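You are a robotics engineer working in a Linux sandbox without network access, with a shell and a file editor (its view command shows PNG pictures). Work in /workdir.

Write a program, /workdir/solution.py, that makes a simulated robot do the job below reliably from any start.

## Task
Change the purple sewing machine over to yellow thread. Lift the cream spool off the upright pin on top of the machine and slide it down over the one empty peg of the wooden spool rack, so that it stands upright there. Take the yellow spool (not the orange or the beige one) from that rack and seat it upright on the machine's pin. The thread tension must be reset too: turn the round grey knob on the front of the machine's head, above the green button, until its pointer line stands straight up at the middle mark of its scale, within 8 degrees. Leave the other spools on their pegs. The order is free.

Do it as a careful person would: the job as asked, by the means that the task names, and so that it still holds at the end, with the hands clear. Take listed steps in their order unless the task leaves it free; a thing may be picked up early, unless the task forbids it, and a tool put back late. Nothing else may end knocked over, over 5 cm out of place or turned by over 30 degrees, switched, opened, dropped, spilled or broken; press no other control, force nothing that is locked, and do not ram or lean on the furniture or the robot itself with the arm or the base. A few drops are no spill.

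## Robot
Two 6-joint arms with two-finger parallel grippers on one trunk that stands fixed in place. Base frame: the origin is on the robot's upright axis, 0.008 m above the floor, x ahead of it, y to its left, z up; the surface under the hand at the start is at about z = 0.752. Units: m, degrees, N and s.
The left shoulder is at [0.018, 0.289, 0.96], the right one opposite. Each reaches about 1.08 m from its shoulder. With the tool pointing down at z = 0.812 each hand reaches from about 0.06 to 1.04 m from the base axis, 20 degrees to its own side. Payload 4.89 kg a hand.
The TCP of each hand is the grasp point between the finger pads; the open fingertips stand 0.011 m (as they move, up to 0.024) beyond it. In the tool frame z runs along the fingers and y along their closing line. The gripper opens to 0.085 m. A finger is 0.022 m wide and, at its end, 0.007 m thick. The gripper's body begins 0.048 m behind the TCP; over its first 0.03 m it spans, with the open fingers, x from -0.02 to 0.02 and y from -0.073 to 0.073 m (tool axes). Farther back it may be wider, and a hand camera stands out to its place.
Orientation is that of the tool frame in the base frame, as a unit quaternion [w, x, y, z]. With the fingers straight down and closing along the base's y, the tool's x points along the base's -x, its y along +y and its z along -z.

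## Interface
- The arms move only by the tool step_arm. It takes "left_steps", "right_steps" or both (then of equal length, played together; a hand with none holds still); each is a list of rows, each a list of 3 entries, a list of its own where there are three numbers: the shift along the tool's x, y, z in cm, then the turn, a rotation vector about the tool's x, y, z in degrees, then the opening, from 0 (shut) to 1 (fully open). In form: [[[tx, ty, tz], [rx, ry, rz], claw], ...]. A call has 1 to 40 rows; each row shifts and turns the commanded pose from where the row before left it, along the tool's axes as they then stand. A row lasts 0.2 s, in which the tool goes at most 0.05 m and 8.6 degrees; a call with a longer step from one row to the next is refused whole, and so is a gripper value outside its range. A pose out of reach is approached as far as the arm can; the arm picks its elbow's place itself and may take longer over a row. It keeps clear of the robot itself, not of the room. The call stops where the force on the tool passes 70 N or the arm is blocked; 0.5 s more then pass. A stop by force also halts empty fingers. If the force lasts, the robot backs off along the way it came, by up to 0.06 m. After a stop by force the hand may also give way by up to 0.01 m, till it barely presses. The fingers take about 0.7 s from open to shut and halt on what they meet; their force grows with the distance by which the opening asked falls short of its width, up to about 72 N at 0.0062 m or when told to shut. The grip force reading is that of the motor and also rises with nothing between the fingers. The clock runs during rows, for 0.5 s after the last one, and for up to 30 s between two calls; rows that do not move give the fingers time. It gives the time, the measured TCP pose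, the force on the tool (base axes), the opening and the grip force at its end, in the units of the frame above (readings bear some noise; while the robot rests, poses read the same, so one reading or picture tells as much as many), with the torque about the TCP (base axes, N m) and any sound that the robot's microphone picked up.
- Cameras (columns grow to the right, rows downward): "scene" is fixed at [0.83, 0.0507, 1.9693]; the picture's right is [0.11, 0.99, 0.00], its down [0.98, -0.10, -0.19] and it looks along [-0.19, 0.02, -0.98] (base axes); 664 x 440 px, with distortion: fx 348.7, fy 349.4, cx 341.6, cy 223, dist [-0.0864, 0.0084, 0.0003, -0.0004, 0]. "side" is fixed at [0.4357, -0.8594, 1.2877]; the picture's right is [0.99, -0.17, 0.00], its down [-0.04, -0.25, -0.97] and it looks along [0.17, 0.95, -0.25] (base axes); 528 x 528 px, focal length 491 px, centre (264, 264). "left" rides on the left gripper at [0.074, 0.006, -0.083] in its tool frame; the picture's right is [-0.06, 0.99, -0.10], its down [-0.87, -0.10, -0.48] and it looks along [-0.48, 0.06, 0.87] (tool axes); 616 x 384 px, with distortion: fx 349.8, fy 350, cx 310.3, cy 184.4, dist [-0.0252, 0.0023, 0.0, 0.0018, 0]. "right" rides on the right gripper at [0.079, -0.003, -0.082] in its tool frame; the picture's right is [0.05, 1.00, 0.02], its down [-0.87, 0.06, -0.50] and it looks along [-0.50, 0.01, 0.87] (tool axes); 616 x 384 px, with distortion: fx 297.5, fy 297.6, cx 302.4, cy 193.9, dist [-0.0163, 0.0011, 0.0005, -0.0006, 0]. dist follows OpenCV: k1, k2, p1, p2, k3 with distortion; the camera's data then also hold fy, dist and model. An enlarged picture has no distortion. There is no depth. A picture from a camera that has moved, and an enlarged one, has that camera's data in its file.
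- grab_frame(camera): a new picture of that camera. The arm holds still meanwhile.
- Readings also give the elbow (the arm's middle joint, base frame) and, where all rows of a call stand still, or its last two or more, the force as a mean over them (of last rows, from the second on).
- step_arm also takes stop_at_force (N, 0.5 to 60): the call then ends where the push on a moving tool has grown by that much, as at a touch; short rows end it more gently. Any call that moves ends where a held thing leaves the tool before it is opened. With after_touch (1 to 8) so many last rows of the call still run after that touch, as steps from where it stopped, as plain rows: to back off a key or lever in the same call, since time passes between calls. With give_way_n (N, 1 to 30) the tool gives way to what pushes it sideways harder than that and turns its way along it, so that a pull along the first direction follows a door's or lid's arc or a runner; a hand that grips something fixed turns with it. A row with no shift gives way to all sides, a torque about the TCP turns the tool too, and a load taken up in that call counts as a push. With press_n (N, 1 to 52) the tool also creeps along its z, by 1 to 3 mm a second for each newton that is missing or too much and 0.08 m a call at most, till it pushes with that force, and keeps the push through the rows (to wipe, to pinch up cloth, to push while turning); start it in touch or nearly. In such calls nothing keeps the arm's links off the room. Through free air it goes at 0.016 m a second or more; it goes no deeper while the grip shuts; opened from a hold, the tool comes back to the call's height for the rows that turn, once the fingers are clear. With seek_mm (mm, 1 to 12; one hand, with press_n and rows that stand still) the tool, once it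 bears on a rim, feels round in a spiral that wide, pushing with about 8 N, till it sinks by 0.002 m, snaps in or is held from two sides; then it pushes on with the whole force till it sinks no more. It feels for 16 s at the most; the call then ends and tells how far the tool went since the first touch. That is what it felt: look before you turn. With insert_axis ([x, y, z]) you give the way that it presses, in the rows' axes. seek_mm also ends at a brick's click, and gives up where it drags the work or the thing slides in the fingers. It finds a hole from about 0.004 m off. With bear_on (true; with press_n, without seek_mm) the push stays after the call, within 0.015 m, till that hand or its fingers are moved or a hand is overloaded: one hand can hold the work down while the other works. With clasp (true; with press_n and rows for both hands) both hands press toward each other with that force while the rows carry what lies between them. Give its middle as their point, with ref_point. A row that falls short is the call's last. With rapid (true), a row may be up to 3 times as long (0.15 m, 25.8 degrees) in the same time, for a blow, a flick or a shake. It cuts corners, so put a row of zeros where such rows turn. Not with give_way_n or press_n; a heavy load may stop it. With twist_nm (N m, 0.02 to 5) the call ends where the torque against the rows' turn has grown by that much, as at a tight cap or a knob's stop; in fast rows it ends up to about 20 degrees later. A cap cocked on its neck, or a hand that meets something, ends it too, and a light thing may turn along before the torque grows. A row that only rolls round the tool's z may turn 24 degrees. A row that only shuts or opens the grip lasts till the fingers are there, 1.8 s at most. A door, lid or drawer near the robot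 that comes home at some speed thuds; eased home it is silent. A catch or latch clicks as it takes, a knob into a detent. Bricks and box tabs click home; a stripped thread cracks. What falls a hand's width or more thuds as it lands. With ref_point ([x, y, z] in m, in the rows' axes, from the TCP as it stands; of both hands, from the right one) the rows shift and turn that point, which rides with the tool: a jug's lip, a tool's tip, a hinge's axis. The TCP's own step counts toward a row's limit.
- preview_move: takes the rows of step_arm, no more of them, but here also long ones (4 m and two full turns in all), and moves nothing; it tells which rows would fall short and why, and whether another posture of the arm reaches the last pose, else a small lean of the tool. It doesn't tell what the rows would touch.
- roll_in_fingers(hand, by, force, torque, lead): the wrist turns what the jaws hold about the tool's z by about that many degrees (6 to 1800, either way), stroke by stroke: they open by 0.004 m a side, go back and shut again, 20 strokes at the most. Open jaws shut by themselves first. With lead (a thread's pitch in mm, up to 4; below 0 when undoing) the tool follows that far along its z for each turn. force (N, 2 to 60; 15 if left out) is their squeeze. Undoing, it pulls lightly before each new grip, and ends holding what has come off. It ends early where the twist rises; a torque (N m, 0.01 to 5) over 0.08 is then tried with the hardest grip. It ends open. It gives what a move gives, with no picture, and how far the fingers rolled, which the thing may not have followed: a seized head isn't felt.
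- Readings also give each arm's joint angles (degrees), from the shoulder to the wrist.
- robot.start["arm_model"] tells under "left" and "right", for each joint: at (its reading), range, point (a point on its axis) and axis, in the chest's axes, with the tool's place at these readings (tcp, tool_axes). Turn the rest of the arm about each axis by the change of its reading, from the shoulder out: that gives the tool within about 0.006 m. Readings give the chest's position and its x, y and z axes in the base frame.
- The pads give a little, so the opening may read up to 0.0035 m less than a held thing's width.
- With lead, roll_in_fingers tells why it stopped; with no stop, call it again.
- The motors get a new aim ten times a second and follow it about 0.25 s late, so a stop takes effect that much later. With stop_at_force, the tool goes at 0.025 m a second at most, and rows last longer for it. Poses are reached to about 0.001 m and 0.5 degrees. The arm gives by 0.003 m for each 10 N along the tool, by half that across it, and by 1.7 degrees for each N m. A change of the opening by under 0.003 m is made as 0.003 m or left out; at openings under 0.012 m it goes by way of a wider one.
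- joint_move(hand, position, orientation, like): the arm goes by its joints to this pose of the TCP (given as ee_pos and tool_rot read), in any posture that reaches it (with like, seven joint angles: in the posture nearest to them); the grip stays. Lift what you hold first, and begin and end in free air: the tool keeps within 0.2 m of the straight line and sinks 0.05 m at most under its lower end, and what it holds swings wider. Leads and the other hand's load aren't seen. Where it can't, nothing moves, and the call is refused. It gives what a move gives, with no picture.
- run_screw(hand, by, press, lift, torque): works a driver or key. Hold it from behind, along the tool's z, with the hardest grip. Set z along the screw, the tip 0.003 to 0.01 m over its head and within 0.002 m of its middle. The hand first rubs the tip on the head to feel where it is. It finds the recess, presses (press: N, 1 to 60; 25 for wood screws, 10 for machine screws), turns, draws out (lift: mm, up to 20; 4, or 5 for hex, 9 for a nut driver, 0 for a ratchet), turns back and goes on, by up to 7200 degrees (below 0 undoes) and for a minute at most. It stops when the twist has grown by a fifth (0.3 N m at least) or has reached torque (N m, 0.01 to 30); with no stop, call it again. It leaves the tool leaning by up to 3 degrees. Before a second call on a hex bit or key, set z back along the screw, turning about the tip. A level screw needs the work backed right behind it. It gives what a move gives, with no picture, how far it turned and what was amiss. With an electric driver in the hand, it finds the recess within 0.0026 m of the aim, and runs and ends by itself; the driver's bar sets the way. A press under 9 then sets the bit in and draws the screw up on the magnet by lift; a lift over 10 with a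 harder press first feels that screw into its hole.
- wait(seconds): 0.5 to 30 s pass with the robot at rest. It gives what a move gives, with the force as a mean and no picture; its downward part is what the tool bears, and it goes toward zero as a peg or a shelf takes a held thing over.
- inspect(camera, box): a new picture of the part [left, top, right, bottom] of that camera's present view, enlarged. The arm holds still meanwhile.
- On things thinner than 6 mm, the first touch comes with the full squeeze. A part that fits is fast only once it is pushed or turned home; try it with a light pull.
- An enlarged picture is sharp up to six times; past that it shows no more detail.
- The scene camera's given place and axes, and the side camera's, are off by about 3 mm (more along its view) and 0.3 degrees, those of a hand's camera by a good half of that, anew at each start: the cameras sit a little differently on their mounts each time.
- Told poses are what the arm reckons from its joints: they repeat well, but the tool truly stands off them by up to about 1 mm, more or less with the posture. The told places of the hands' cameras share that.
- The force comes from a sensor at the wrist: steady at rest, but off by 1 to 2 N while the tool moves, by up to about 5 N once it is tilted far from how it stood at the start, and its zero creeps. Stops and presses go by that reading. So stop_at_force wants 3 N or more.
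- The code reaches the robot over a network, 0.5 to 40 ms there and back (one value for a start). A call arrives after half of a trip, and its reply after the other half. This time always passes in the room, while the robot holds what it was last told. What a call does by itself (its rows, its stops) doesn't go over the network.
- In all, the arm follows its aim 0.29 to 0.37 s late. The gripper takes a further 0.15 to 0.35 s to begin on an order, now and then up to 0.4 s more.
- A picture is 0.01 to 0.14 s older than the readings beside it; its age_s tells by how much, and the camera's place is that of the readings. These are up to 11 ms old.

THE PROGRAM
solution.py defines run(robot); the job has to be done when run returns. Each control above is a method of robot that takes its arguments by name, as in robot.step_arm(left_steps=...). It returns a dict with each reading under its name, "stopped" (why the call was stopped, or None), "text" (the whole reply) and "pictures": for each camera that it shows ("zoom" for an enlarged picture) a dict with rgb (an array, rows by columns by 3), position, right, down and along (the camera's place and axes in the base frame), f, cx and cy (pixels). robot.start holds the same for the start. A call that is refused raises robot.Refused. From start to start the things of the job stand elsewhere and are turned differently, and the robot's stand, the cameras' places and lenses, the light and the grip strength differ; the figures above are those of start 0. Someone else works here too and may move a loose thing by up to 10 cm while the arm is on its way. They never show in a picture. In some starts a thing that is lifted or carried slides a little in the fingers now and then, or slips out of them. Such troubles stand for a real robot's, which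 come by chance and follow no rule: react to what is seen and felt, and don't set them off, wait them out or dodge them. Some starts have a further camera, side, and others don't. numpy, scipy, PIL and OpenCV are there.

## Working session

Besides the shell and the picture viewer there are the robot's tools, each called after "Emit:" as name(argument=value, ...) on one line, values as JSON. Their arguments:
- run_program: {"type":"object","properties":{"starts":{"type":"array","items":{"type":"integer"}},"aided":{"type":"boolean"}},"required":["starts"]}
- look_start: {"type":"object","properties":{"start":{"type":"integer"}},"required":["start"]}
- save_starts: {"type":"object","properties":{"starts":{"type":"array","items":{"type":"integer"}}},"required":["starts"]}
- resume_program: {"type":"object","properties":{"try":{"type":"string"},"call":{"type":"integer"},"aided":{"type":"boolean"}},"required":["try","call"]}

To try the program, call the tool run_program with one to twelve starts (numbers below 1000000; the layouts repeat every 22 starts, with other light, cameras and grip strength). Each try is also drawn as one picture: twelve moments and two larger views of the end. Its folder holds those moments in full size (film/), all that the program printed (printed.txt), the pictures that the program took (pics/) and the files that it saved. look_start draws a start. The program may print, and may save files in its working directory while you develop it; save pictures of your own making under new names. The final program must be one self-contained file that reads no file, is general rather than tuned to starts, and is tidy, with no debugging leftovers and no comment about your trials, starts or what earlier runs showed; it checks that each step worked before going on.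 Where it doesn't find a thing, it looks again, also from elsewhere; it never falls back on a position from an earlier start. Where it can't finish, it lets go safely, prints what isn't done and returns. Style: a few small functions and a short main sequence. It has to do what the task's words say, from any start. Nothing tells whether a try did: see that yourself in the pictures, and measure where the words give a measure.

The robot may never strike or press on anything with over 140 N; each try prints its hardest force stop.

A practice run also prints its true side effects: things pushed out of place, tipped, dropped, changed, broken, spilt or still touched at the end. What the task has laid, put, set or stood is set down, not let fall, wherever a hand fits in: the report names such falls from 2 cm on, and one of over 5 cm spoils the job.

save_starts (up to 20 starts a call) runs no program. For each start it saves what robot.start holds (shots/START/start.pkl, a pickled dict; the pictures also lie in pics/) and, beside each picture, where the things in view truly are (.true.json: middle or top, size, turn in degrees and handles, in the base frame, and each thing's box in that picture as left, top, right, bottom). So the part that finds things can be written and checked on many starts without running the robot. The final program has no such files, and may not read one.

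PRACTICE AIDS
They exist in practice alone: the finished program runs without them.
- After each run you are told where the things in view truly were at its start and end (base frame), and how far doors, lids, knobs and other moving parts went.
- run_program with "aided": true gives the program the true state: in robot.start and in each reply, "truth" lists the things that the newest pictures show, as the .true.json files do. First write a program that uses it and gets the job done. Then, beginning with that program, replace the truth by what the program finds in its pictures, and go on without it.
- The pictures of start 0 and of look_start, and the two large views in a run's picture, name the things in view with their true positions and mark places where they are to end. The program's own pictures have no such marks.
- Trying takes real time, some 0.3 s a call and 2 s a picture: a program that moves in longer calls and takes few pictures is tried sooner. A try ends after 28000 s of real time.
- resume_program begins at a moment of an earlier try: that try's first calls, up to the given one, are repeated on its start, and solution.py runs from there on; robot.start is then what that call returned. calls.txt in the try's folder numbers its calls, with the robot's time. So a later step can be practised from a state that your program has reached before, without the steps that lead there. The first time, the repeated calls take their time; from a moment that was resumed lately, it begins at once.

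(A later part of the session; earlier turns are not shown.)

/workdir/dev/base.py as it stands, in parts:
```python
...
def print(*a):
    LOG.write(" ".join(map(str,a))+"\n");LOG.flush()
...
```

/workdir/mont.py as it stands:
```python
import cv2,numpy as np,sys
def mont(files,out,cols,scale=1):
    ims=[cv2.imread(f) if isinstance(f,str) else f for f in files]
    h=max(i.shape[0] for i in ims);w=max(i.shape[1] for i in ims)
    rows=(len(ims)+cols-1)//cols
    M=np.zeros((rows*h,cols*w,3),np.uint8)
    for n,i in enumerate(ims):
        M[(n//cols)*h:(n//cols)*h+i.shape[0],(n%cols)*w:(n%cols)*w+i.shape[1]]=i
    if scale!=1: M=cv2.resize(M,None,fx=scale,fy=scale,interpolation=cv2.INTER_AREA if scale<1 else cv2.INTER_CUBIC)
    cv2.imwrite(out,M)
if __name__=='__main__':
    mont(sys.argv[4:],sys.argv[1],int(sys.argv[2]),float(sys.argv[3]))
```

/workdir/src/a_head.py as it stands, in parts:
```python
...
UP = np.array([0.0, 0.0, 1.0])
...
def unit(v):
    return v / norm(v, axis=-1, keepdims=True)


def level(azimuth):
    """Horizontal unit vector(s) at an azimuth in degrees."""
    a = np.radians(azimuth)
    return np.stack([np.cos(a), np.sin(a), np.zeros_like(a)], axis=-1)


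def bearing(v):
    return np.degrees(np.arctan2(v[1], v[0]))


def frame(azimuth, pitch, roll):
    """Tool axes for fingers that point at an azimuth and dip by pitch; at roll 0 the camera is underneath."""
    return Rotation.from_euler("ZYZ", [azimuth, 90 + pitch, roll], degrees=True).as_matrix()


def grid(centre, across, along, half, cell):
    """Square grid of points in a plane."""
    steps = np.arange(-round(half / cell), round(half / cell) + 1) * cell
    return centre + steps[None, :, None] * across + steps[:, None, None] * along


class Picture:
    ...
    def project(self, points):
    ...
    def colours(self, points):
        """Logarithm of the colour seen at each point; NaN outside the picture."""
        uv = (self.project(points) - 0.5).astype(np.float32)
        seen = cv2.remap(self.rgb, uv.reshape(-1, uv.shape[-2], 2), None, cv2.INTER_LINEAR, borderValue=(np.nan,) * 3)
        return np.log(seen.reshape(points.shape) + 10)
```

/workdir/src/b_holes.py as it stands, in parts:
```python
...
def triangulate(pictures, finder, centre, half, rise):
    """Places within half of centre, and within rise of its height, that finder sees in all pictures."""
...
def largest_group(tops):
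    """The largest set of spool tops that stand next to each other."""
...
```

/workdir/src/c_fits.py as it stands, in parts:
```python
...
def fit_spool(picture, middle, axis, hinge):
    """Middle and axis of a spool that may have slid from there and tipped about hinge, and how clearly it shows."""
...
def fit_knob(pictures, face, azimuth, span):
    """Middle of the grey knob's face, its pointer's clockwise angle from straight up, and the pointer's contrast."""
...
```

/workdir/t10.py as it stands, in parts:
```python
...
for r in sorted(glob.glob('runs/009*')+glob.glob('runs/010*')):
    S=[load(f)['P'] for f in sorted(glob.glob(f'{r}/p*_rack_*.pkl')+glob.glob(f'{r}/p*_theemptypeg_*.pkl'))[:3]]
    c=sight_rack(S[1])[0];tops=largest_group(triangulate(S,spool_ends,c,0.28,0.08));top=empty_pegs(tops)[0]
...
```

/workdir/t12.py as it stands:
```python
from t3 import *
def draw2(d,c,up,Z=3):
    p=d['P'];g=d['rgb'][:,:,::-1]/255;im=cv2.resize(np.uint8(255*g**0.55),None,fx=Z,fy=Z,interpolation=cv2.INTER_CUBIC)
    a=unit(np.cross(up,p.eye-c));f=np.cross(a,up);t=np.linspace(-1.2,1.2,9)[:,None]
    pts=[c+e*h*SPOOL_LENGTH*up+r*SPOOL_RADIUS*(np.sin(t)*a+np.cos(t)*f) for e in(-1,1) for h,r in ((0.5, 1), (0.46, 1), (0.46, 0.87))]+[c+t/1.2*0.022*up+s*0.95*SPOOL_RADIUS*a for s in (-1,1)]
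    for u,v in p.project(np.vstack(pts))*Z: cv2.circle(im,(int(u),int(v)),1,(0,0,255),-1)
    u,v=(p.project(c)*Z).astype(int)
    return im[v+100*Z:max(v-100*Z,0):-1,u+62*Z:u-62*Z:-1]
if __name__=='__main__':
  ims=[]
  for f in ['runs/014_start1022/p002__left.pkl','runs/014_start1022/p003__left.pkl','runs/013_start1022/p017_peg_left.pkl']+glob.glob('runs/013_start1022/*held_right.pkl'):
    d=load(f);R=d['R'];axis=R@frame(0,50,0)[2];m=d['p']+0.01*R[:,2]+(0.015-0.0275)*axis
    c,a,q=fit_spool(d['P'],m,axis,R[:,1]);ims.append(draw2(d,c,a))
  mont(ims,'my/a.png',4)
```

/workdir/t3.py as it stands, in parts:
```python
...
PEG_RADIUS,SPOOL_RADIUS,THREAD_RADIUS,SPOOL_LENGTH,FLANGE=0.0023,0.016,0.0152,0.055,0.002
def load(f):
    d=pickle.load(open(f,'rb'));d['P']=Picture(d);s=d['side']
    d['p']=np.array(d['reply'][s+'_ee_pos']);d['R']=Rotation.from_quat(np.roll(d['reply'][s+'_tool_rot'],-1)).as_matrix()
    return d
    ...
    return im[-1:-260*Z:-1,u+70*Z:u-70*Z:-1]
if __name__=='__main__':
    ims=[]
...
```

```bash
cd /workdir && cat > t17.py <<'E'
from t12 import *
ims=[]
for r,s in (('019_start2215','right'),('018_start2208','right'),('019_start2221','left')):
    D=[load(f'runs/{r}/p0{i}_spool_{s}.pkl') for i in (26,27,28)];p=D[1]['P']
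    top=p.eye+0.24*np.array([0,-0.28,1])@p.axes+0.025*UP
    t=triangulate([d['P'] for d in D],spool_ends,top,0.016,0.01)[0]
    col=[]
    for d in D:
        uv=d['P'].project(t);u,v=uv.astype(int)
        im=cv2.resize(np.uint8(255*(d['rgb'][v-25:v+25,u-35:u+35,::-1]/255)**0.6),None,fx=3,fy=3,interpolation=cv2.INTER_CUBIC)
        cv2.circle(im,tuple(((uv-[u-35,v-25])*3).astype(int).tolist()),1,(0,0,255),-1);col.append(im[::-1,::-1])
    d=load(f'runs/{r}/p029_between_{s}.pkl');R=d['R'];m=t-0.0275*UP
    c,a,q=fit_spool(d['P'],m,UP,R[:,1]);print((c-m)@R@frame(0,50,0).T*1e3,(d['p']+0.01*R[:,2]+0.015*UP-t)@R@frame(0,50,0).T*1e3)
    ims+=[np.vstack(col),cv2.resize(draw2(d,c,a),(280,450))]
cv2.imwrite('my/a.png',np.hstack(ims))
E
python t17.py
```

```text
[ 5.7  0.4 -0.3] [-0.8 -0.4  0.7]
[ 6.1 -1.1 -0.8] [0.3 0.1 0.2]
[ 0.4 -0.3 -0.7] [ 0.4  0.7 -0.7]
```

View /workdir/my/a.png

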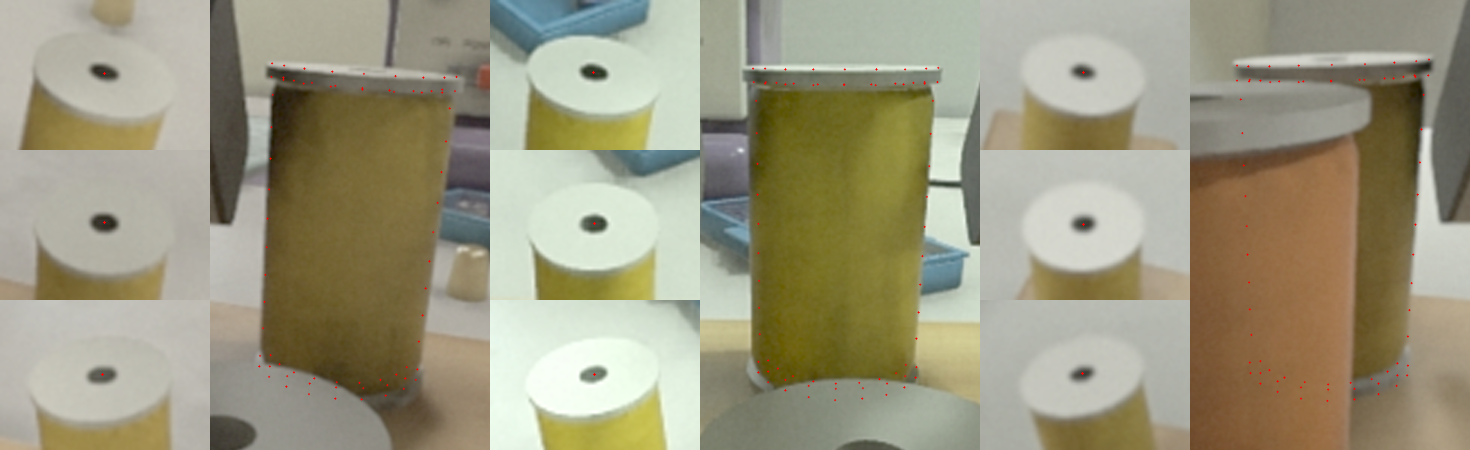

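```bash
cd /workdir && cat > t18.py <<'E'
from t3 import *
from multiprocessing import Pool
def shade(pictures, top):
    shades = []
    for picture in pictures:
        front = unit((picture.eye - top) * [1, 1, 0])
        thread = grid(top + SPOOL_RADIUS * front - SPOOL_LENGTH / 2 * UP, np.cross(front, UP) / 2, UP, 0.014, 0.002)
        end = grid(top, level(0), level(90), 0.01, 0.002)
        shades.append(np.subtract(*(np.median(picture.colours(part), axis=(0, 1)) for part in (thread, end))))
    return cv2.cvtColor(np.exp([[np.nanmean(shades, axis=0)]]), cv2.COLOR_RGB2HSV)[0, 0][:2]*[1,100]
def one(r):
    G=lambda t:[load(f)['P'] for f in sorted(glob.glob(r+'/*_'+t+'_*.pkl'))]
    aim=lambda p,d:p.eye+d*np.array([0,-0.28,1])@p.axes
    o={}
    P=G('thetensionknob')[:3]
    if not P: return
    az=bearing(load(sorted(glob.glob(r+'/*thetensionknob*'))[0])['R'][:,2])
    b=triangulate(P,green_buttons,aim(P[1],0.41),0.3,0.1)
    f,a,c=fit_knob(P,b[0]+0.06*UP,az,0.03)
    o['nbut']=len(b);o['butdz']=(b[0]-aim(P[1],0.41))[2]*1e3;o['farc']=c*100;o['fara']=a;o['faroff']=abs((f-b[0]-0.06*UP)).max()*1e3
    P=G('thespoolonthemachine')[:3];t=triangulate(P,spool_ends,aim(P[1],0.41),0.25,0.1);o['npin']=len(t)
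    for n in('theemptypeg','theyellowspool'):
        P=G(n)[:3];t=largest_group(triangulate(P,spool_ends,aim(P[1],0.41),0.28,0.08));o[n]=len(t)
    S=np.array([shade(P,x) for x in t]);y=(S[:,0]>33)&(S[:,0]<68)&(S[:,1]>48)
    o['Yh'],o['Ys']=S[y][0];o['otherH']=S[~y&(S[:,1]>48)&(S[:,0]<50),0].max();o['otherS']=max([0,*S[~y&(S[:,0]>28)&(S[:,0]<75),1]])
    for n in('spool','check'):
      for i,c in enumerate('cy'):
        P=G(n)[3*i:3*i+3];t=triangulate(P,spool_ends,aim(P[1],0.24)+0.025*UP,0.022,0.01)
        o[n+c+'H'],o[n+c+'S']=shade(P,t[0])
    return o
if __name__=='__main__':
    X=[x for x in Pool(2).map(one,sorted(glob.glob('runs/01[789]*'))) if x]
    for k in X[0]:
        v=np.sort([x[k] for x in X]);print(k,v[[0,1,len(v)//2,-2,-1]],end=' | ')
E
OMP_NUM_THREADS=1 python t18.py; echo; grep -h "ERR knob" runs/01[789]*/log.txt | awk '{print $NF}' | sort -n | head -4 | cut -c1-4 | tr '\n' ' '
```

```text
nbut [1 1 1 1 1] | butdz [-28.7 -28.6 -19.7  -8.1  -8. ] | farc [-0.3  0.5  1.5  3.1  4. ] | fara [-48.2 -40.4 -38.2 -34.7  30.6] | faroff [10.4 10.8 13.8 16.3 18.2] | npin [1 1 1 1 1] | theemptypeg [13 13 13 13 13] | theyellowspool [14 14 14 14 14] | Yh [38.  38.2 41.7 45.7 45.9] | Ys [56.3 57.9 64.9 75.9 78.1] | otherH [18.  19.4 24.  28.4 28.9] | otherS [23.8 25.5 31.3 67.5 69.1] | spoolcH [41.8 42.3 51.9 58.8 85. ] | spoolcS [ 6.   7.  12.3 16.4 18.8] | spoolyH [38.1 39.9 43.6 47.  47.8] | spoolyS [50.6 50.8 63.9 75.6 75.9] | checkcH [42.2 42.6 51.4 54.7 58.7] | checkcS [10.2 11.5 13.5 18.  20.3] | checkyH [39.3 40.3 44.6 48.2 48.3] | checkyS [53.3 55.8 62.9 72.6 74.9] | 
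5.26 5.29 5.86 5.88 
```

```bash
cd /workdir && cat build.py && cat src/a_head.py src/b_holes.py
```

```text
import sys,glob,re
parts=sorted(glob.glob('src/*.py'))
s=''.join(open(p).read() for p in parts)
if sys.argv[1]=='final':
    s=''.join(l for l in s.splitlines(True) if not l.rstrip().endswith('#D'))
else:
    for extra in sys.argv[2:]: s+=open(extra).read()
    s+=open('dev/wrap.py').read()
open('solution.py','w').write(s);compile(s,'solution.py','exec');print(len(s.splitlines()),'lines')
"""Change the sewing machine over to yellow thread and reset its tension knob."""
import contextlib
import itertools
from collections import namedtuple

import cv2
import numpy as np
from numpy.linalg import norm
from scipy import ndimage
from scipy.optimize import differential_evolution
from scipy.sparse.csgraph import connected_components
from scipy.spatial.transform import Rotation

UP = np.array([0.0, 0.0, 1.0])
RACK_AREA = np.array([0.45, 0.0, 0.84])
MACHINE_AREA = np.array([0.9, 0.0, 1.05])
TRAVEL_HEIGHT = 1.08
WRIST_HIGH = [10, 20, 0, 100, 30, -90, -90]
FULL_GAP = 0.085
GRASP_DEPTH, GRASP_REACH = 0.015, 0.01
HAND_CORNERS = np.array([[11, 31, 23], [-11, 31, 23], [11, 36, -5], [18, 31, -17], [18, 42, -22], [18, 52, -24],
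                         [18, 62, -50], [18, 68, -72], [90, 12, -85], [90, 12, -110]]) / 1000
SPOOL_LENGTH, SPOOL_RADIUS, PEG_RADIUS, KNOB_RADIUS = 0.055, 0.016, 0.0022, 0.016

Site = namedtuple("Site", "top neighbours")


class Trouble(Exception):
    """A step did not work."""


def unit(v):
    return v / norm(v, axis=-1, keepdims=True)


def level(azimuth):
    """Horizontal unit vector(s) at an azimuth in degrees."""
    a = np.radians(azimuth)
    return np.stack([np.cos(a), np.sin(a), np.zeros_like(a)], axis=-1)


def bearing(v):
    return np.degrees(np.arctan2(v[1], v[0]))


def frame(azimuth, pitch, roll):
    """Tool axes for fingers that point at an azimuth and dip by pitch; at roll 0 the camera is underneath."""
    return Rotation.from_euler("ZYZ", [azimuth, 90 + pitch, roll], degrees=True).as_matrix()


def grid(centre, across, along, half, cell):
    """Square grid of points in a plane."""
    steps = np.arange(-round(half / cell), round(half / cell) + 1) * cell
    return centre + steps[None, :, None] * across + steps[:, None, None] * along


class Picture:
    """A picture with its camera."""

    def __init__(self, data):
        self.rgb = np.asarray(data["rgb"], np.float32)
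        self.eye = np.array(data["position"], float)
        self.axes = np.array([data["right"], data["down"], data["along"]], float)
        self.focal = np.array([data["f"], data.get("fy", data["f"])])
        self.middle = np.array([data["cx"], data["cy"]])
        self.dist = data.get("dist", np.zeros(5))

    def project(self, points):
        x, y, z = np.moveaxis((points - self.eye) @ self.axes.T, -1, 0)
        x, y = (np.clip(v / np.maximum(z, 1e-3), -1.5, 1.5) for v in (x, y))
        k1, k2, p1, p2, k3 = self.dist
        r = x * x + y * y
        bent = [x * k + 2 * p1 * x * y + p2 * (r + 2 * x * x), y * k + 2 * p2 * x * y + p1 * (r + 2 * y * y)]
        return np.stack(bent, axis=-1) * self.focal + self.middle

    def colours(self, points):
        """Logarithm of the colour seen at each point; NaN outside the picture."""
        uv = (self.project(points) - 0.5).astype(np.float32)
        seen = cv2.remap(self.rgb, uv.reshape(-1, uv.shape[-2], 2), None, cv2.INTER_LINEAR, borderValue=(np.nan,) * 3)
        return np.log(seen.reshape(points.shape) + 10)


def greenness(colours):
    """Above zero for green, below zero for purple."""
    return colours @ np.array([-0.5, 1.0, -0.5], np.float32)


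def pits(values, points, radii, least):
    """Points where values dip by least or more below an even ring of the given radii."""
    cell = norm(points[0, 1] - points[0, 0])
    values = cv2.GaussianBlur(values, (0, 0), 0.15 * radii[0] / cell)
    ring = np.array([np.roll(values, np.rint(r * level(a)[:2] / cell).astype(int), (0, 1))
                     for r, a in zip(itertools.cycle(radii), range(0, 360, 20))])
    rim = ring.min(axis=0)
    score = np.nan_to_num(2 * rim - ring.max(axis=0) - values)
    n = round(0.85 * radii[0] / cell)
    found = []
    for i, j in np.argwhere((score > least) & (score == ndimage.maximum_filter(score, 4 * n))):
        if min(i, j) > 2 * n and max(i, j) < len(values) - 2 * n:
            patch = np.s_[i - n:i + n + 1, j - n:j + n + 1]
            depth = np.expm1(values[patch] - rim[i, j]) / np.expm1(values[i, j] - rim[i, j])
            weight = np.nan_to_num(np.clip(depth - 0.3, 0, 0.35))
            found.append(np.tensordot(weight, points[patch]) / weight.sum())
    return np.reshape(found, (-1, 3))


def spool_ends(picture, centre, half):
    """Dark holes in pale discs, as points in the level plane through centre."""
    points = grid(centre, level(0), level(90), half + 0.02, np.clip(half / 250, 0.0005, 0.0015))
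    return pits(np.maximum(picture.colours(points).mean(axis=-1), np.log(45)), points, (0.008, 0.0105), 0.08)


def green_buttons(picture, centre, half):
    """Green dots, as points in the plane through centre that faces the camera."""
    points = grid(centre, *picture.axes[:2], half + 0.04, 0.001)
    red, green, blue = np.moveaxis(np.nan_to_num(picture.colours(points)), -1, 0)
    lead = green - np.maximum(red, blue)
    dots = cv2.GaussianBlur(lead, (0, 0), 5) - cv2.GaussianBlur(lead, (0, 0), 12)
    return points[(dots > 0.1) & (dots == ndimage.maximum_filter(dots, 41))]


def meet(eyes, points):
    """The point nearest to the rays from eyes through points, and by how much they miss it."""
    across = [np.eye(3) - np.outer(d, d) for d in unit(np.array(points) - eyes)]
    spot = np.linalg.lstsq(sum(across), sum(a @ e for a, e in zip(across, eyes)), rcond=None)[0]
    return spot, max(norm(a @ (spot - e)) for a, e in zip(across, eyes))


def triangulate(pictures, finder, centre, half, rise):
    """Places within half of centre, and within rise of its height, that finder sees in all pictures."""
    eyes = np.array([picture.eye for picture in pictures])
    seen = [finder(picture, centre, half) for picture in pictures]
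    limit = 0.005 * norm(eyes[0] - centre)
    found = []
    for pair in itertools.product(seen[0], seen[-1]) if all(map(len, seen)) else ():
        spot = meet(eyes[[0, -1]], pair)[0]
        others = [s[np.argmax(unit(s - e) @ (spot - e))] for s, e in zip(seen[1:-1], eyes[1:-1])]
        spot, miss = meet(eyes, [pair[0], *others, pair[1]])
        if miss < limit and norm(spot - centre) < half and abs(spot[2] - centre[2]) < rise:
            found.append(spot)
    return np.reshape(sorted(found, key=lambda spot: norm(spot - centre)), (-1, 3))


def sight_machine(picture):
    """Rough middle of the purple machine and the azimuth that faces it, or None."""
    points = grid(MACHINE_AREA, level(0), level(90), 0.6, 0.002)
    green = greenness(picture.colours(points))
    purple = cv2.GaussianBlur(np.nan_to_num(np.nanmedian(green) - green), (0, 0), 1.5)
    blobs = ndimage.label(ndimage.binary_closing(ndimage.binary_opening(purple > 0.08, iterations=2), iterations=8))[0]
    body = blobs == 1 + np.argmax(np.bincount(blobs[purple > 0.13], minlength=2)[1:])
    if body.sum() < 2500:
        return None
    dy, dx = np.gradient(ndimage.gaussian_filter(body.astype(float), 3))
    return points[body].mean(axis=0), np.angle(np.sum((dx + 1j * dy) ** 4), deg=True) / 4


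def sight_rack(picture):
    """Rough middle of the rack's spool tops and the azimuth that faces the rack, or None."""
    ends = spool_ends(picture, RACK_AREA, 0.65)
    apart = norm(ends[:, None] - ends, axis=-1)
    ends = largest_group(ends[(apart < 0.032).sum(axis=1) == 1])
    if len(ends) < 7:
        return None
    along = np.linalg.svd(ends - ends.mean(axis=0))[2][0]
    return ends.mean(axis=0), bearing(along) % 180 - 90


def largest_group(tops):
    """The largest set of spool tops that stand next to each other."""
    if len(tops) == 0:
        return tops
    groups = connected_components(norm(tops[:, None] - tops, axis=-1) < 0.095)[1]
    return tops[groups == np.bincount(groups).argmax()]



def empty_pegs(tops):
    """Where a spool top is missing from the rack's rectangular pattern."""
    near = 1.45 * np.median(np.sort(norm(tops[:, None] - tops, axis=-1))[:, 1])
    gaps = []
    for a, b, c in itertools.permutations(tops, 3):
        corner = max(norm(b - a), norm(c - a)) < near and abs(unit(b - a) @ unit(c - a)) < 0.2
        if corner and norm(b + c - a - np.array([*tops, *gaps]), axis=1).min() > 0.02:
            gaps.append(b + c - a)
    return gaps


def is_yellow(pictures, top):
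    """Whether the thread below a spool's top is a strong yellow, taking that top as white."""
    shades = []
    for picture in pictures:
        front = unit((picture.eye - top) * [1, 1, 0])
        thread = grid(top + SPOOL_RADIUS * front - SPOOL_LENGTH / 2 * UP, np.cross(front, UP) / 2, UP, 0.014, 0.002)
        end = grid(top, level(0), level(90), 0.01, 0.002)
        shades.append(np.subtract(*(np.median(picture.colours(part), axis=(0, 1)) for part in (thread, end))))
    hue, saturation, _ = cv2.cvtColor(np.exp([[np.nanmean(shades, axis=0)]]), cv2.COLOR_RGB2HSV)[0, 0]
    return 33 < hue < 68 and saturation > 0.48
```

```bash
cd /workdir && cat src/c_fits.py src/d_arm.py
```

```text
def edge(picture, points, across):
    """How clearly an edge runs along each row of points, from 0 to 1."""
    step = 0.0025 * across * norm(points - picture.eye, axis=-1, keepdims=True)
    change = np.nan_to_num(picture.colours(points + step) - picture.colours(points - step))
    change = norm(ndimage.uniform_filter1d(change, 5, axis=-2), axis=-1)
    return np.mean(change / (change + 0.3), axis=-1)


def sides(picture, middle, axis, radius, length):
    """How clearly each side of a cylinder shows."""
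    across = unit(np.cross(axis, picture.eye - middle))
    line = middle + axis * length * np.linspace(-0.5, 0.5, 40)[:, None]
    return [edge(picture, line + r * across, across) for r in (-radius, radius)]


def rim(picture, middle, axis, radius):
    """How clearly the near half of a circle shows."""
    across = unit(np.cross(axis, picture.eye - middle))
    angles = np.linspace(-1.2, 1.2, 25)[:, None]
    return edge(picture, middle + radius * (np.sin(angles) * across + np.cos(angles) * np.cross(across, axis)), axis)


def best_fit(score, spans):
    """The values within plus or minus spans that score highest, and their score."""
    found = differential_evolution(lambda x: -score(x.T[:, None]), [(-s, s) for s in spans], strategy="rand1bin",
                                   popsize=40, maxiter=150, tol=0.001, polish=False, updating="deferred", vectorized=True)
    return found.x, -found.fun


def fit_peg(pictures, foot):
    """Where the bare peg near foot stands, and how clearly it shows."""
    def score(x):
        middle = foot + 0.022 * UP + x @ np.eye(2, 3)
        edges = [side for picture in pictures for side in sides(picture, middle, UP, PEG_RADIUS, 0.03)]
        return np.prod(edges, axis=0) ** (1 / len(edges))

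    x, clarity = best_fit(score, (0.01, 0.01))
    return foot + x @ np.eye(2, 3), clarity


def fit_spool(picture, middle, axis, hinge):
    """Middle and axis of a spool that may have slid from there and tipped about hinge, and how clearly it shows."""
    def pose(x):
        return middle + x[..., :3] @ [np.cross(hinge, axis), hinge, axis], unit(axis + x[..., 3:] * np.cross(hinge, axis))

    def score(x):
        centre, up = pose(x)
        rims = [rim(picture, centre + height * SPOOL_LENGTH * up, up, radius * SPOOL_RADIUS)
                for height, radius in ((0.495, 1), (0.455, 1), (-0.455, 0.87), (-0.455, 1), (-0.495, 1))]
        thread = sides(picture, centre, up, 0.945 * SPOOL_RADIUS, 0.8 * SPOOL_LENGTH)
        return 0.7 * np.mean(rims, axis=0) + 0.3 * np.mean(thread, axis=0) - 0.08 * abs(x[:, 0, 3])

    x, clarity = best_fit(score, (0.014, 0.006, 0.014, 0.4))
    return *pose(x), clarity


def fit_knob(pictures, face, azimuth, span):
    """Middle of the grey knob's face, its pointer's clockwise angle from straight up, and the pointer's contrast."""
    axes = np.array([level(azimuth - 90), UP, level(azimuth)])
    ring = level(np.arange(0, 360, 8)) @ axes

    def colour(points):
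        return np.mean([np.nan_to_num(picture.colours(points)) for picture in pictures], axis=(0, -2))

    def pointer(x):
        angle = x[..., 3]
        line = face + (x[..., :3] + level(90 - angle) * KNOB_RADIUS * np.linspace(0.3, 0.83, 20)[:, None]) @ axes
        across = 0.0019 * level(-angle) @ axes
        return np.array([colour(line + side * across) - colour(line + 0.2 * side * across) for side in (-1, 1)])

    def score(x):
        centre = face + x[..., :3] @ axes
        disc = colour(centre + 0.7 * KNOB_RADIUS * ring) - colour(centre + 1.2 * KNOB_RADIUS * ring)
        outline = np.mean([edge(picture, centre + KNOB_RADIUS * ring, ring) for picture in pictures], axis=0)
        return greenness(disc) + 2 * greenness(pointer(x)).min(axis=0) + outline / 2

    x = best_fit(score, (span, span, span, 180))[0]
    line = x + best_fit(lambda change: pointer(x + change)[..., 1].mean(axis=0), (0.002, 0.002, 0.004, 10))[0]
    return face + x[:3] @ axes, line[3], greenness(pointer(line)).min()


def route(start, goal):
    """Poses that lead up from start, across over everything on the table, and down to goal."""
    low = [pose for pose in (start, goal) if pose[0][2] < TRAVEL_HEIGHT - 0.01]
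    return [(np.append(position[:2], TRAVEL_HEIGHT), axes) for position, axes in low] + [goal]


class Arm:
    """One arm, with its gripper and its camera."""

    def __init__(self, robot, side):
        self.robot, self.side, self.reply, self.gap = robot, side, robot.start, FULL_GAP
        outward = 1 if side == "left" else -1
        self.shoulder = np.array([0.03, 0.29 * outward, 0.96])
        self.home = np.array([0.52, 0.6 * outward, 1.18]), frame(0, 70, 0)
        picture = self.picture()
        self.camera_place = (picture.eye - self.position) @ self.axes
        self.camera_axes = picture.axes @ self.axes

    def reading(self, name):
        return self.reply[f"{self.side}_{name}"]

    @property
    def position(self):
        return np.array(self.reading("ee_pos"))

    @property
    def axes(self):
        return Rotation.from_quat(self.reading("tool_rot"), scalar_first=True).as_matrix()

    @property
    def loaded(self):
        return self.gap == 0 and self.reading("finger_gap") > SPOOL_RADIUS

    def rows(self, poses, step):
        """Rows that lead in straight lines through the poses."""
        rows, position, axes = [], self.position, self.axes
        for goal, goal_axes in poses:
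            shift, turn = goal - position, Rotation.from_matrix(axes.T @ goal_axes).as_rotvec()
            count = int(max(norm(shift), 0.25 * norm(turn)) / step) + 1
            shift, turn, position = shift / count, turn / count, goal
            for _ in range(count):
                rows.append([(100 * shift @ axes).tolist(), np.degrees(turn).tolist(), self.gap / FULL_GAP])
                axes = axes @ Rotation.from_rotvec(turn).as_matrix()
        return rows

    def play(self, rows=(), **options):
        """Play rows, let the hand settle, and tell why it stopped early, if it did."""
        rows = list(rows) + 2 * [[[0, 0, 0], [0, 0, 0], self.gap / FULL_GAP]]
        for first in range(0, len(rows), 40):
            self.reply = self.robot.step_arm(**{f"{self.side}_steps": rows[first:first + 40]}, **options)
            if self.reply["stopped"]:
                break
        return self.reply["stopped"]

    def grip(self, gap):
        """Open the fingers at once, or shut them little by little so that they do not strike."""
        stages, self.gap = np.arange(self.gap, max(gap, 1.5 * SPOOL_RADIUS), -0.0032), gap
        self.play([[0, 0, 0], [0, 0, 0], stage / FULL_GAP] for stage in stages.tolist())

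    def move(self, position, axes=None, step=0.035):
        """Move in a straight line, and make sure of arriving."""
        axes = self.axes if axes is None else axes
        stopped = self.play(self.rows([(position, axes)], step))
        if stopped or norm(self.position - position) > 0.015 or norm(self.axes - axes) > 0.15:
            raise Trouble(f"the {self.side} hand did not arrive ({stopped or 'out of reach'})")

    def feel(self, shift, force=4, step=0.004):
        """Move slowly by shift, and tell whether a touch ended the move."""
        return bool(self.play(self.rows([(self.position + shift, self.axes)], step), stop_at_force=force))

    def swing(self, position, axes, posture=None):
        """Move by the joints, into the posture nearest to the given one or to the arm's first."""
        self.reply = self.robot.joint_move(hand=self.side, position=position.tolist(),
                                           orientation=Rotation.from_matrix(axes).as_quat(scalar_first=True).tolist(),
                                           like=posture or self.robot.start[f"{self.side}_joint angles"])

    def reaches(self, first, *others):
        """Whether the hand can travel to the first pose and go straight on through the others."""
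        rows = self.rows(route((self.position, self.axes), first) + list(others), 0.15)
        return "every row is in reach" in self.robot.preview_move(**{f"{self.side}_steps": rows})["text"]

    def travel(self, *pose):
        for waypoint in route((self.position, self.axes), pose):
            self.move(*waypoint)

    def park(self):
        if norm(self.position - self.home[0]) > 0.02:
            (self.travel if self.reaches(self.home) else self.swing)(*self.home)

    def picture(self):
        return Picture(self.robot.grab_frame(camera=self.side)["pictures"][self.side])

    def viewpoints(self, target, axes, distance):
        """Three poses side by side from which the camera sees target clear of the fingers."""
        rays = np.array([[-0.24, -0.2, 1], [0, -0.28, 1], [0.24, -0.2, 1]]) @ self.camera_axes
        return [(target - axes @ (self.camera_place + distance * ray), axes) for ray in rays]

    def look(self, viewpoints):
        pictures = []
        for pose in viewpoints:
            (self.move if norm(pose[0] - self.position) < 0.2 else self.travel)(*pose)
            if not self.loaded and self.gap < FULL_GAP:
                self.grip(FULL_GAP)
            pictures.append(self.picture())
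        return pictures
```

```bash
cd /workdir && cat src/e_job.py; cat dev/wrap.py; cat errs.py
```

```text
def overviews(arms, area):
    """Pictures of an area, from the fixed camera first and then from the hands."""
    TAG("scene")  #D
    yield Picture(arms[0].robot.grab_frame(camera="scene")["pictures"]["scene"])
    for arm, aside in itertools.product(arms, (0.6, 0.1)):
        pose = np.array([0.25 + 0.4 * area[0], aside * arm.shoulder[1], 1.33]), frame(0, 80, 0)
        if arm.reaches(pose):
            yield arm.look([pose])[0]


def survey(arms, sight, area, pitch, read, name):
    """Sight a thing, and look at it with a hand from one place after another till read finds it."""
    for arm in arms:
        arm.park()
    for picture, turn in zip(overviews(arms, area), (0, 12, -12, 25, -25)):
        for arm in arms:
            arm.park()
        guess = sight(picture)
        TAG(name.replace(" ", "").replace("'", ""))  #D
        for arm in sorted(arms, key=lambda a: (a.loaded, norm(a.shoulder - guess[0]))) if guess else ():
            viewpoints = arm.viewpoints(guess[0], frame(guess[1] + turn, pitch, 0), 0.41)
            if arm.reaches(*viewpoints):
                found = read(arm.look(viewpoints), *guess)
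                arm.park()
                log("ERR survey", name, arm.side, turn, found and found[0])  #D
                if found:
                    return found
    raise Trouble(f"{name} was not found")


def find_pin(arms):
    def read(pictures, middle, _):
        tops = triangulate(pictures, spool_ends, middle, 0.25, 0.1)
        return Site(max(tops, key=UP.dot), []) if len(tops) else None

    return survey(arms, sight_machine, MACHINE_AREA, 47, read, "the spool on the machine")


def find_empty_peg(arms):
    def read(pictures, middle, _):
        tops = largest_group(triangulate(pictures, spool_ends, middle, 0.28, 0.08))
        gaps = empty_pegs(tops) if len(tops) > 6 else []
        return Site(gaps[0], tops) if len(gaps) == 1 else None

    return survey(arms, sight_rack, RACK_AREA, 80, read, "the empty peg")


def find_yellow(arms):
    def read(pictures, middle, _):
        tops = largest_group(triangulate(pictures, spool_ends, middle, 0.28, 0.08))
        yellow = np.array([is_yellow(pictures, top) for top in tops])
        return Site(tops[yellow][0], tops[~yellow]) if yellow.sum() == 1 else None

    return survey(arms, sight_rack, RACK_AREA, 80, read, "the yellow spool")


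def find_knob(arms):
    def sight_head(picture):
        machine = sight_machine(picture)
        return machine and (machine[0] + 0.2 * level(machine[1] + 90) - 0.15 * UP, machine[1])

    def read(pictures, head, azimuth):
        buttons = triangulate(pictures, green_buttons, head, 0.3, 0.1)
        return (fit_knob(pictures, buttons[0] + 0.06 * UP, azimuth, 0.03)[0], azimuth) if len(buttons) else None

    return survey(arms, sight_head, MACHINE_AREA, 42, read, "the tension knob")


def close_views(arm, site, azimuth, pitch, distance=0.24):
    return arm.viewpoints(site.top - 0.025 * UP, frame(azimuth, pitch + 7, 0), distance)


def holding(top, azimuth, pitch):
    """The pose in which the fingertips hold an upright spool just below its top."""
    axes = frame(azimuth, pitch, 0)
    return top - GRASP_DEPTH * UP - GRASP_REACH * axes[:, 2], axes


def clearance(site, azimuth, pitch):
    """Room that the hand keeps from the neighbouring spools and the steps under them, as far as it matters."""
    position, axes = holding(site.top, azimuth, pitch)
    corners = position + np.vstack([HAND_CORNERS, HAND_CORNERS * [1, -1, 1]]) @ axes.T
    rooms = [max(norm(offset[:2]) - radius, offset[2] + depth) for top in site.neighbours for offset in corners - top
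             for radius, depth in ((SPOOL_RADIUS, 0), (2.3 * SPOOL_RADIUS, SPOOL_LENGTH))]
    return min(rooms + [0.009])


def approach(arm, site, pitch):
    """The roomiest azimuth from which the arm can look at a site and work there, and its room."""
    turns = sorted(range(-132, 133, 12) if len(site.neighbours) else (-10, 0, 10), key=abs)
    rooms = {azimuth: clearance(site, azimuth, pitch) for azimuth in bearing(site.top - arm.shoulder) + turns}
    for azimuth in sorted(rooms, key=rooms.get, reverse=True):
        views = close_views(arm, site, azimuth, pitch)
        poses = [holding(site.top + height * UP, azimuth + margin, pitch)
                 for height, margin in ((0.075, 0), (-0.015, -4), (-0.015, 4), (0.075, 0))]
        if rooms[azimuth] > -0.008 and arm.reaches(*views, *poses, *views, *route(views[-1], arm.home)):
            return azimuth, rooms[azimuth]
    raise Trouble("a peg is out of reach")


def choose_grasp(arms, source, seat):
    """An arm, an azimuth and a pitch with which to take a spool from source so that it can be put on seat."""
    nearest = sorted(arms, key=lambda arm: sum(norm(site.top - arm.shoulder) for site in (source, seat)))
    rooms = {}
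    for pitch, arm in itertools.product((50, 58, 43, 36), nearest):
        with contextlib.suppress(Trouble):
            azimuth, room = approach(arm, source, pitch)
            rooms[arm, azimuth, pitch] = min(room, approach(arm, seat, pitch)[1], 0.002)
    log("ERR options", [(o[0].side[0], round(o[1]), o[2], round(r * 1e3)) for o, r in rooms.items()])  #D
    if not rooms:
        raise Trouble("neither arm reaches both pegs")
    return max(rooms, key=rooms.get)


def see_spool(arm, site, azimuth, pitch, yellow):
    """The top of the spool that should stand at a site."""
    for distance in (0.24, 0.22):
        pictures = arm.look(close_views(arm, site, azimuth, pitch, distance))
        tops = triangulate(pictures, spool_ends, site.top, 0.016, 0.01)
        log("ERR see", (tops - site.top) * 1e3)  #D
        if len(tops) and is_yellow(pictures, tops[0]) == yellow:
            return tops[0]
    raise Trouble("the spool does not stand where it should")


def spool_in_hand(arm, pitch):
    """Lower end and axis of the spool between the fingers."""
    axis = arm.axes @ frame(0, pitch, 0)[2]
    middle = arm.position + GRASP_REACH * arm.axes[:, 2] + (GRASP_DEPTH - SPOOL_LENGTH / 2) * axis
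    nominal = middle  #D
    middle, axis, clarity = fit_spool(arm.picture(), middle, axis, arm.axes[:, 1])
    log("ERR hand", (middle - nominal) @ arm.axes @ frame(0, pitch, 0).T * 1e3, "tilt", np.degrees(axis @ np.cross(arm.axes[:, 1], UP)), "q", clarity * 10)  #D
    if clarity < 0.3:
        raise Trouble("no spool shows between the fingers")
    return middle - SPOOL_LENGTH / 2 * axis, axis


def lift_off(arm, site, azimuth, pitch, yellow):
    """Take the spool at a site and draw it straight up off its peg."""
    TAG("spool")  #D
    top = see_spool(arm, site, azimuth, pitch, yellow)
    arm.gap = 2 * SPOOL_RADIUS + 0.016
    arm.move(*holding(top + 0.05 * UP, azimuth, pitch))
    if arm.feel(holding(top, azimuth, pitch)[0] - arm.position):
        raise Trouble("the fingers met something on their way down")
    TAG("between")  #D
    spool_in_hand(arm, pitch)
    arm.grip(0)
    arm.move(arm.position + (SPOOL_LENGTH + 0.012) * UP, step=0.006)
    if not arm.loaded:
        raise Trouble("the spool is not in the fingers")


def line_up(arm, pitch, point):
    """Hold the spool upright, however it has slid in the fingers, with its lower end at point."""
    end, axis = spool_in_hand(arm, pitch)
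    _STATE["off"] = lambda e=(end - arm.position) @ arm.axes: ((arm.position + arm.axes @ e - point) @ frame(bearing(arm.axes[:, 2]), -90, 0))[:2] * 1e3  #D
    log("ERR Tspool", (end + axis * SPOOL_LENGTH / 2 - TRUE(_STATE["names"][0])) @ frame(bearing(arm.axes[:, 2]), -90, 0) * 1e3, _STATE["truth"].get(_STATE["names"][0], {}).get("tilt"))  #D
    tilt = np.cross(axis, UP)
    for share in (1, 0.6, 0) if norm(tilt) > 0.045 else (0,):
        turn = Rotation.from_rotvec(share * tilt).as_matrix()
        pose = point + turn @ (arm.position - end), turn @ arm.axes
        if share == 0 or arm.reaches(pose):
            return arm.move(*pose)


def slide_on(arm, pitch, foot):
    """Lower the held spool over the peg at foot, and tell whether it went all the way down."""
    line_up(arm, pitch, foot + (SPOOL_LENGTH + 0.004) * UP)
    above = arm.position
    log("ERR above", _STATE["off"]())  #D

    def left_to_go():
        return arm.position[2] - above[2] + SPOOL_LENGTH + 0.004

    arm.feel(-(left_to_go() + 0.014) * UP, step=0.002)
    log("ERR left", left_to_go() * 1e3, _STATE["off"]())  #D
    if left_to_go() > SPOOL_LENGTH / 2:
        arm.play(press_n=6, seek_mm=5, insert_axis=(-UP @ arm.axes).tolist())
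        log("ERR seek", left_to_go() * 1e3, _STATE["off"]())  #D
    if 0.003 < left_to_go() < 0.035:
        arm.feel(-(left_to_go() + 0.014) * UP, force=20, step=0.002)
        log("ERR push", left_to_go() * 1e3)  #D
    if -0.009 < left_to_go() < 0.012:
        return True
    arm.move(above + 0.008 * UP, step=0.01)
    return False


def put_on(arm, site, pitch, yellow):
    """Seat the held spool at a site, let go, and see that it stands there."""
    azimuth, _ = approach(arm, site, pitch)
    TAG("peg")  #D
    foot, clarity = fit_peg(arm.look(close_views(arm, site, azimuth, pitch)), site.top - SPOOL_LENGTH * UP)
    _STATE["names"] = ("yellow thread spool", "spool pin") if yellow else ("cream thread spool", "free rack peg")  #D
    log("ERR peg", arm.side[0], round(azimuth), pitch, (foot - site.top)[:2] * 1e3, "q", clarity * 10)  #D
    log("ERR Tpeg", (foot - TRUE(_STATE["names"][1], "top")) @ frame(azimuth, -90, 0) * 1e3)  #D
    if clarity < 0.25:
        raise Trouble("the bare peg does not show where it should")
    arm.move(*holding(site.top + 0.07 * UP, azimuth, pitch))
    TAG("held")  #D
    if not any(slide_on(arm, pitch, foot) for _ in range(3)):
        raise Trouble("the spool does not go down over the peg")
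    withdraw(arm, let_go=True)
    TAG("check")  #D
    see_spool(arm, site, azimuth, pitch, yellow)


def withdraw(arm, let_go):
    """Lift the hand straight up, clear of spools and pegs."""
    if let_go:
        arm.grip(max(arm.gap, 2 * SPOOL_RADIUS + 0.009))
    arm.play(arm.rows([(arm.position + 0.06 * UP, arm.axes)], 0.01))


def stand_on_table(arm, place, pitch):
    """Set a held spool down gently on the table below place."""
    arm.travel(np.append(place[:2], TRAVEL_HEIGHT), frame(bearing(place - arm.shoulder), pitch, 0))
    arm.feel(-0.4 * UP)
    withdraw(arm, let_go=True)


def move_spool(arms, find_source, find_seat, yellow):
    """Bring a spool to another peg, looking afresh after each mishap, and return the site that it came from."""
    arm = pitch = source = seat = None
    for _ in range(4):
        try:
            seat = find_seat(arms)
            if not (arm and arm.loaded):
                source = find_source(arms)
                arm, azimuth, pitch = choose_grasp(arms, source, seat)
                lift_off(arm, source, azimuth, pitch, yellow)
            put_on(arm, seat, pitch, yellow)
            return source
        except Trouble as trouble:
            log("ERR TROUBLE", trouble)  #D
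            print(f"Setback: {trouble}.")
            if arm:
                withdraw(arm, let_go=not arm.loaded)
    if arm and arm.loaded:
        stand_on_table(arm, (source.top + seat.top) / 2, pitch)
    raise Trouble(f"the {'yellow spool is not on the pin' if yellow else 'cream spool is not on the rack'}")


def change_thread(arms):
    pin = move_spool(arms, find_pin, find_empty_peg, yellow=False)
    move_spool(arms, find_yellow, lambda _: pin, yellow=True)


def turn_knob(arm, face, azimuth, angle):
    """Pinch the knob from above and below, clear of the lever on its right, and turn it clockwise by angle."""
    ahead, aside = level(azimuth), np.array([0.004, 0, 0])
    first, last = (frame(azimuth, 0, 90 + share * angle) for share in (-0.5, 0.5))
    arm.gap = 2 * KNOB_RADIUS + 0.016
    arm.move(face - 0.04 * ahead + first @ aside, first)
    arm.feel(0.045 * ahead, step=0.002)
    log("ERR touch", (arm.position - face) @ ahead * 1e3)  #D
    arm.move(arm.position - 0.005 * ahead)
    arm.grip(2 * KNOB_RADIUS - 0.004)
    log("ERR pinch", (arm.position - face) @ ahead * 1e3, arm.reading("finger_gap") * 1e3)  #D
    if abs(arm.reading("finger_gap") - 2 * KNOB_RADIUS) < 0.003:
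        arm.play(arm.rows([(arm.position + (last - first) @ aside, last)], 0.035), twist_nm=1.0)
    arm.grip(2 * KNOB_RADIUS + 0.012)
    arm.move(arm.position - 0.04 * ahead)


def reset_tension(arms):
    """Turn the knob till its pointer is seen to stand straight up."""
    arm = arms[0]
    face, azimuth = find_knob(arms)
    above = face - 0.12 * level(azimuth) + 0.22 * UP
    arm.swing(above, frame(azimuth, 0, 90), WRIST_HIGH)
    try:
        for distance in (0.19, 0.18, 0.2, 0.17, 0.21):
            TAG("knob")  #D
            pictures = arm.look(arm.viewpoints(face, frame(azimuth + 10, 17, 90), distance))
            seen, angle, contrast = fit_knob(pictures, face, azimuth, 0.02)
            log("ERR knob", (seen - face) * 1e3, angle, "q", contrast * 100)  #D
            if contrast > 0.025:
                if abs(angle) < 3:
                    return
                turn_knob(arm, seen, azimuth, float(np.clip(-angle, -42, 42)))
        raise Trouble("the pointer was not seen to stand straight up")
    finally:
        arm.move(above - 0.22 * UP)
        arm.move(above)
        arm.swing(*arm.home)


def run(robot):
    arms = Arm(robot, "left"), Arm(robot, "right")
    for name, step in (("changing the thread", change_thread), ("resetting the tension", reset_tension)):
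        try:
            step(arms)
        except (Trouble, robot.Refused) as trouble:
            log("ERR NOT DONE", trouble)  #D
            print(f"Not done: {name}; {trouble}.")


import pickle, time, traceback
np.set_printoptions(precision=4, suppress=True, linewidth=200)
_LOG = open("log.txt", "w")
_STATE = {"n": 0, "tag": "", "truth": {}, "reply": None}
def log(*a):
    _LOG.write(" ".join(map(str, a)) + "\n"); _LOG.flush()
def TAG(t):
    _STATE["tag"] = t; log("##", t)
def TRUE(name, key="centre"):
    t = _STATE["truth"].get(name)
    return np.array(t[key], float) if t else np.full(3, np.nan)
def ZOOM(arm, picture, target, distance):
    if distance < 0.3 and _STATE["truth"]:
        u, v = picture.project(target); h = 0.045 * picture.focal[0] / distance
        arm.robot.inspect(camera=arm.side, box=[int(max(0, u - h)), int(max(0, v - h)), int(u + h), int(v + h)])
class _Spy:
    def __init__(s, robot):
        s._r, s.start, s.Refused = robot, robot.start, robot.Refused
        s._note(robot.start)
    def _note(s, r):
        if r.get("truth"):
            _STATE["truth"].update({t["name"]: t for t in (r["truth"]["things"] if isinstance(r["truth"], dict) else r["truth"])})
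        if "left_ee_pos" in r:
            _STATE["reply"] = {k: v for k, v in r.items() if k.startswith(("left", "right", "clock"))}
    def __getattr__(s, name):
        def call(**kw):
            try:
                r = getattr(s._r, name)(**kw)
            except s.Refused as e:
                log(name, "REFUSED", e); raise
            s._note(r)
            h = kw.get("hand") or ("left" if "left_steps" in kw else "right")
            if name == "preview_move":
                log("preview", h, r["text"][:150])
            elif name in ("grab_frame", "inspect"):
                for cam, p in r["pictures"].items():
                    _STATE["n"] += 1
                    f = "p%03d_%s_%s.pkl" % (_STATE["n"], _STATE["tag"], cam)
                    pickle.dump(dict(p, truth=dict(_STATE["truth"]), reply=_STATE["reply"], side=kw["camera"]), open(f, "wb"))
                    log("pic", f)
            else:
                log(name, h, {k: v for k, v in kw.items() if k in ("stop_at_force", "press_n", "seek_mm", "give_way_n", "twist_nm")}, "t", r["clock"], r[h + "_ee_pos"], "F", r[h + "_wrist_force"], "gap", r[h + "_finger_gap"], "q", r[h + "_joint angles"], r["stopped"], "|", [l for l in r["text"].splitlines() if not l.startswith(("left_","right_","chest","clock","truth"))][:2] if not r["stopped"] else "")
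            return r
        return call
_run = run
def run(robot):
    try:
        _run(_Spy(robot))
    except Exception:
        log(traceback.format_exc()); print('CRASH', traceback.format_exc()[-200:])
import sys,re,glob
for r in sorted(glob.glob('runs/%s*'%sys.argv[1])):
    L=[l[4:] for l in open(r+'/log.txt') if l.startswith('ERR') and (len(sys.argv)<3 or re.search(sys.argv[2],l))]
    s='|'.join(L).replace('[','').replace(']','').replace("'",'').replace('the ','').replace(',','').replace('None','-')
    print('==',r.split('start')[1],re.sub(r'\s+',' ',re.sub(r'-?\d+\.\d*(e[-+]\d+)?',lambda m:'%.1f'%float(m.group()),s)))
```

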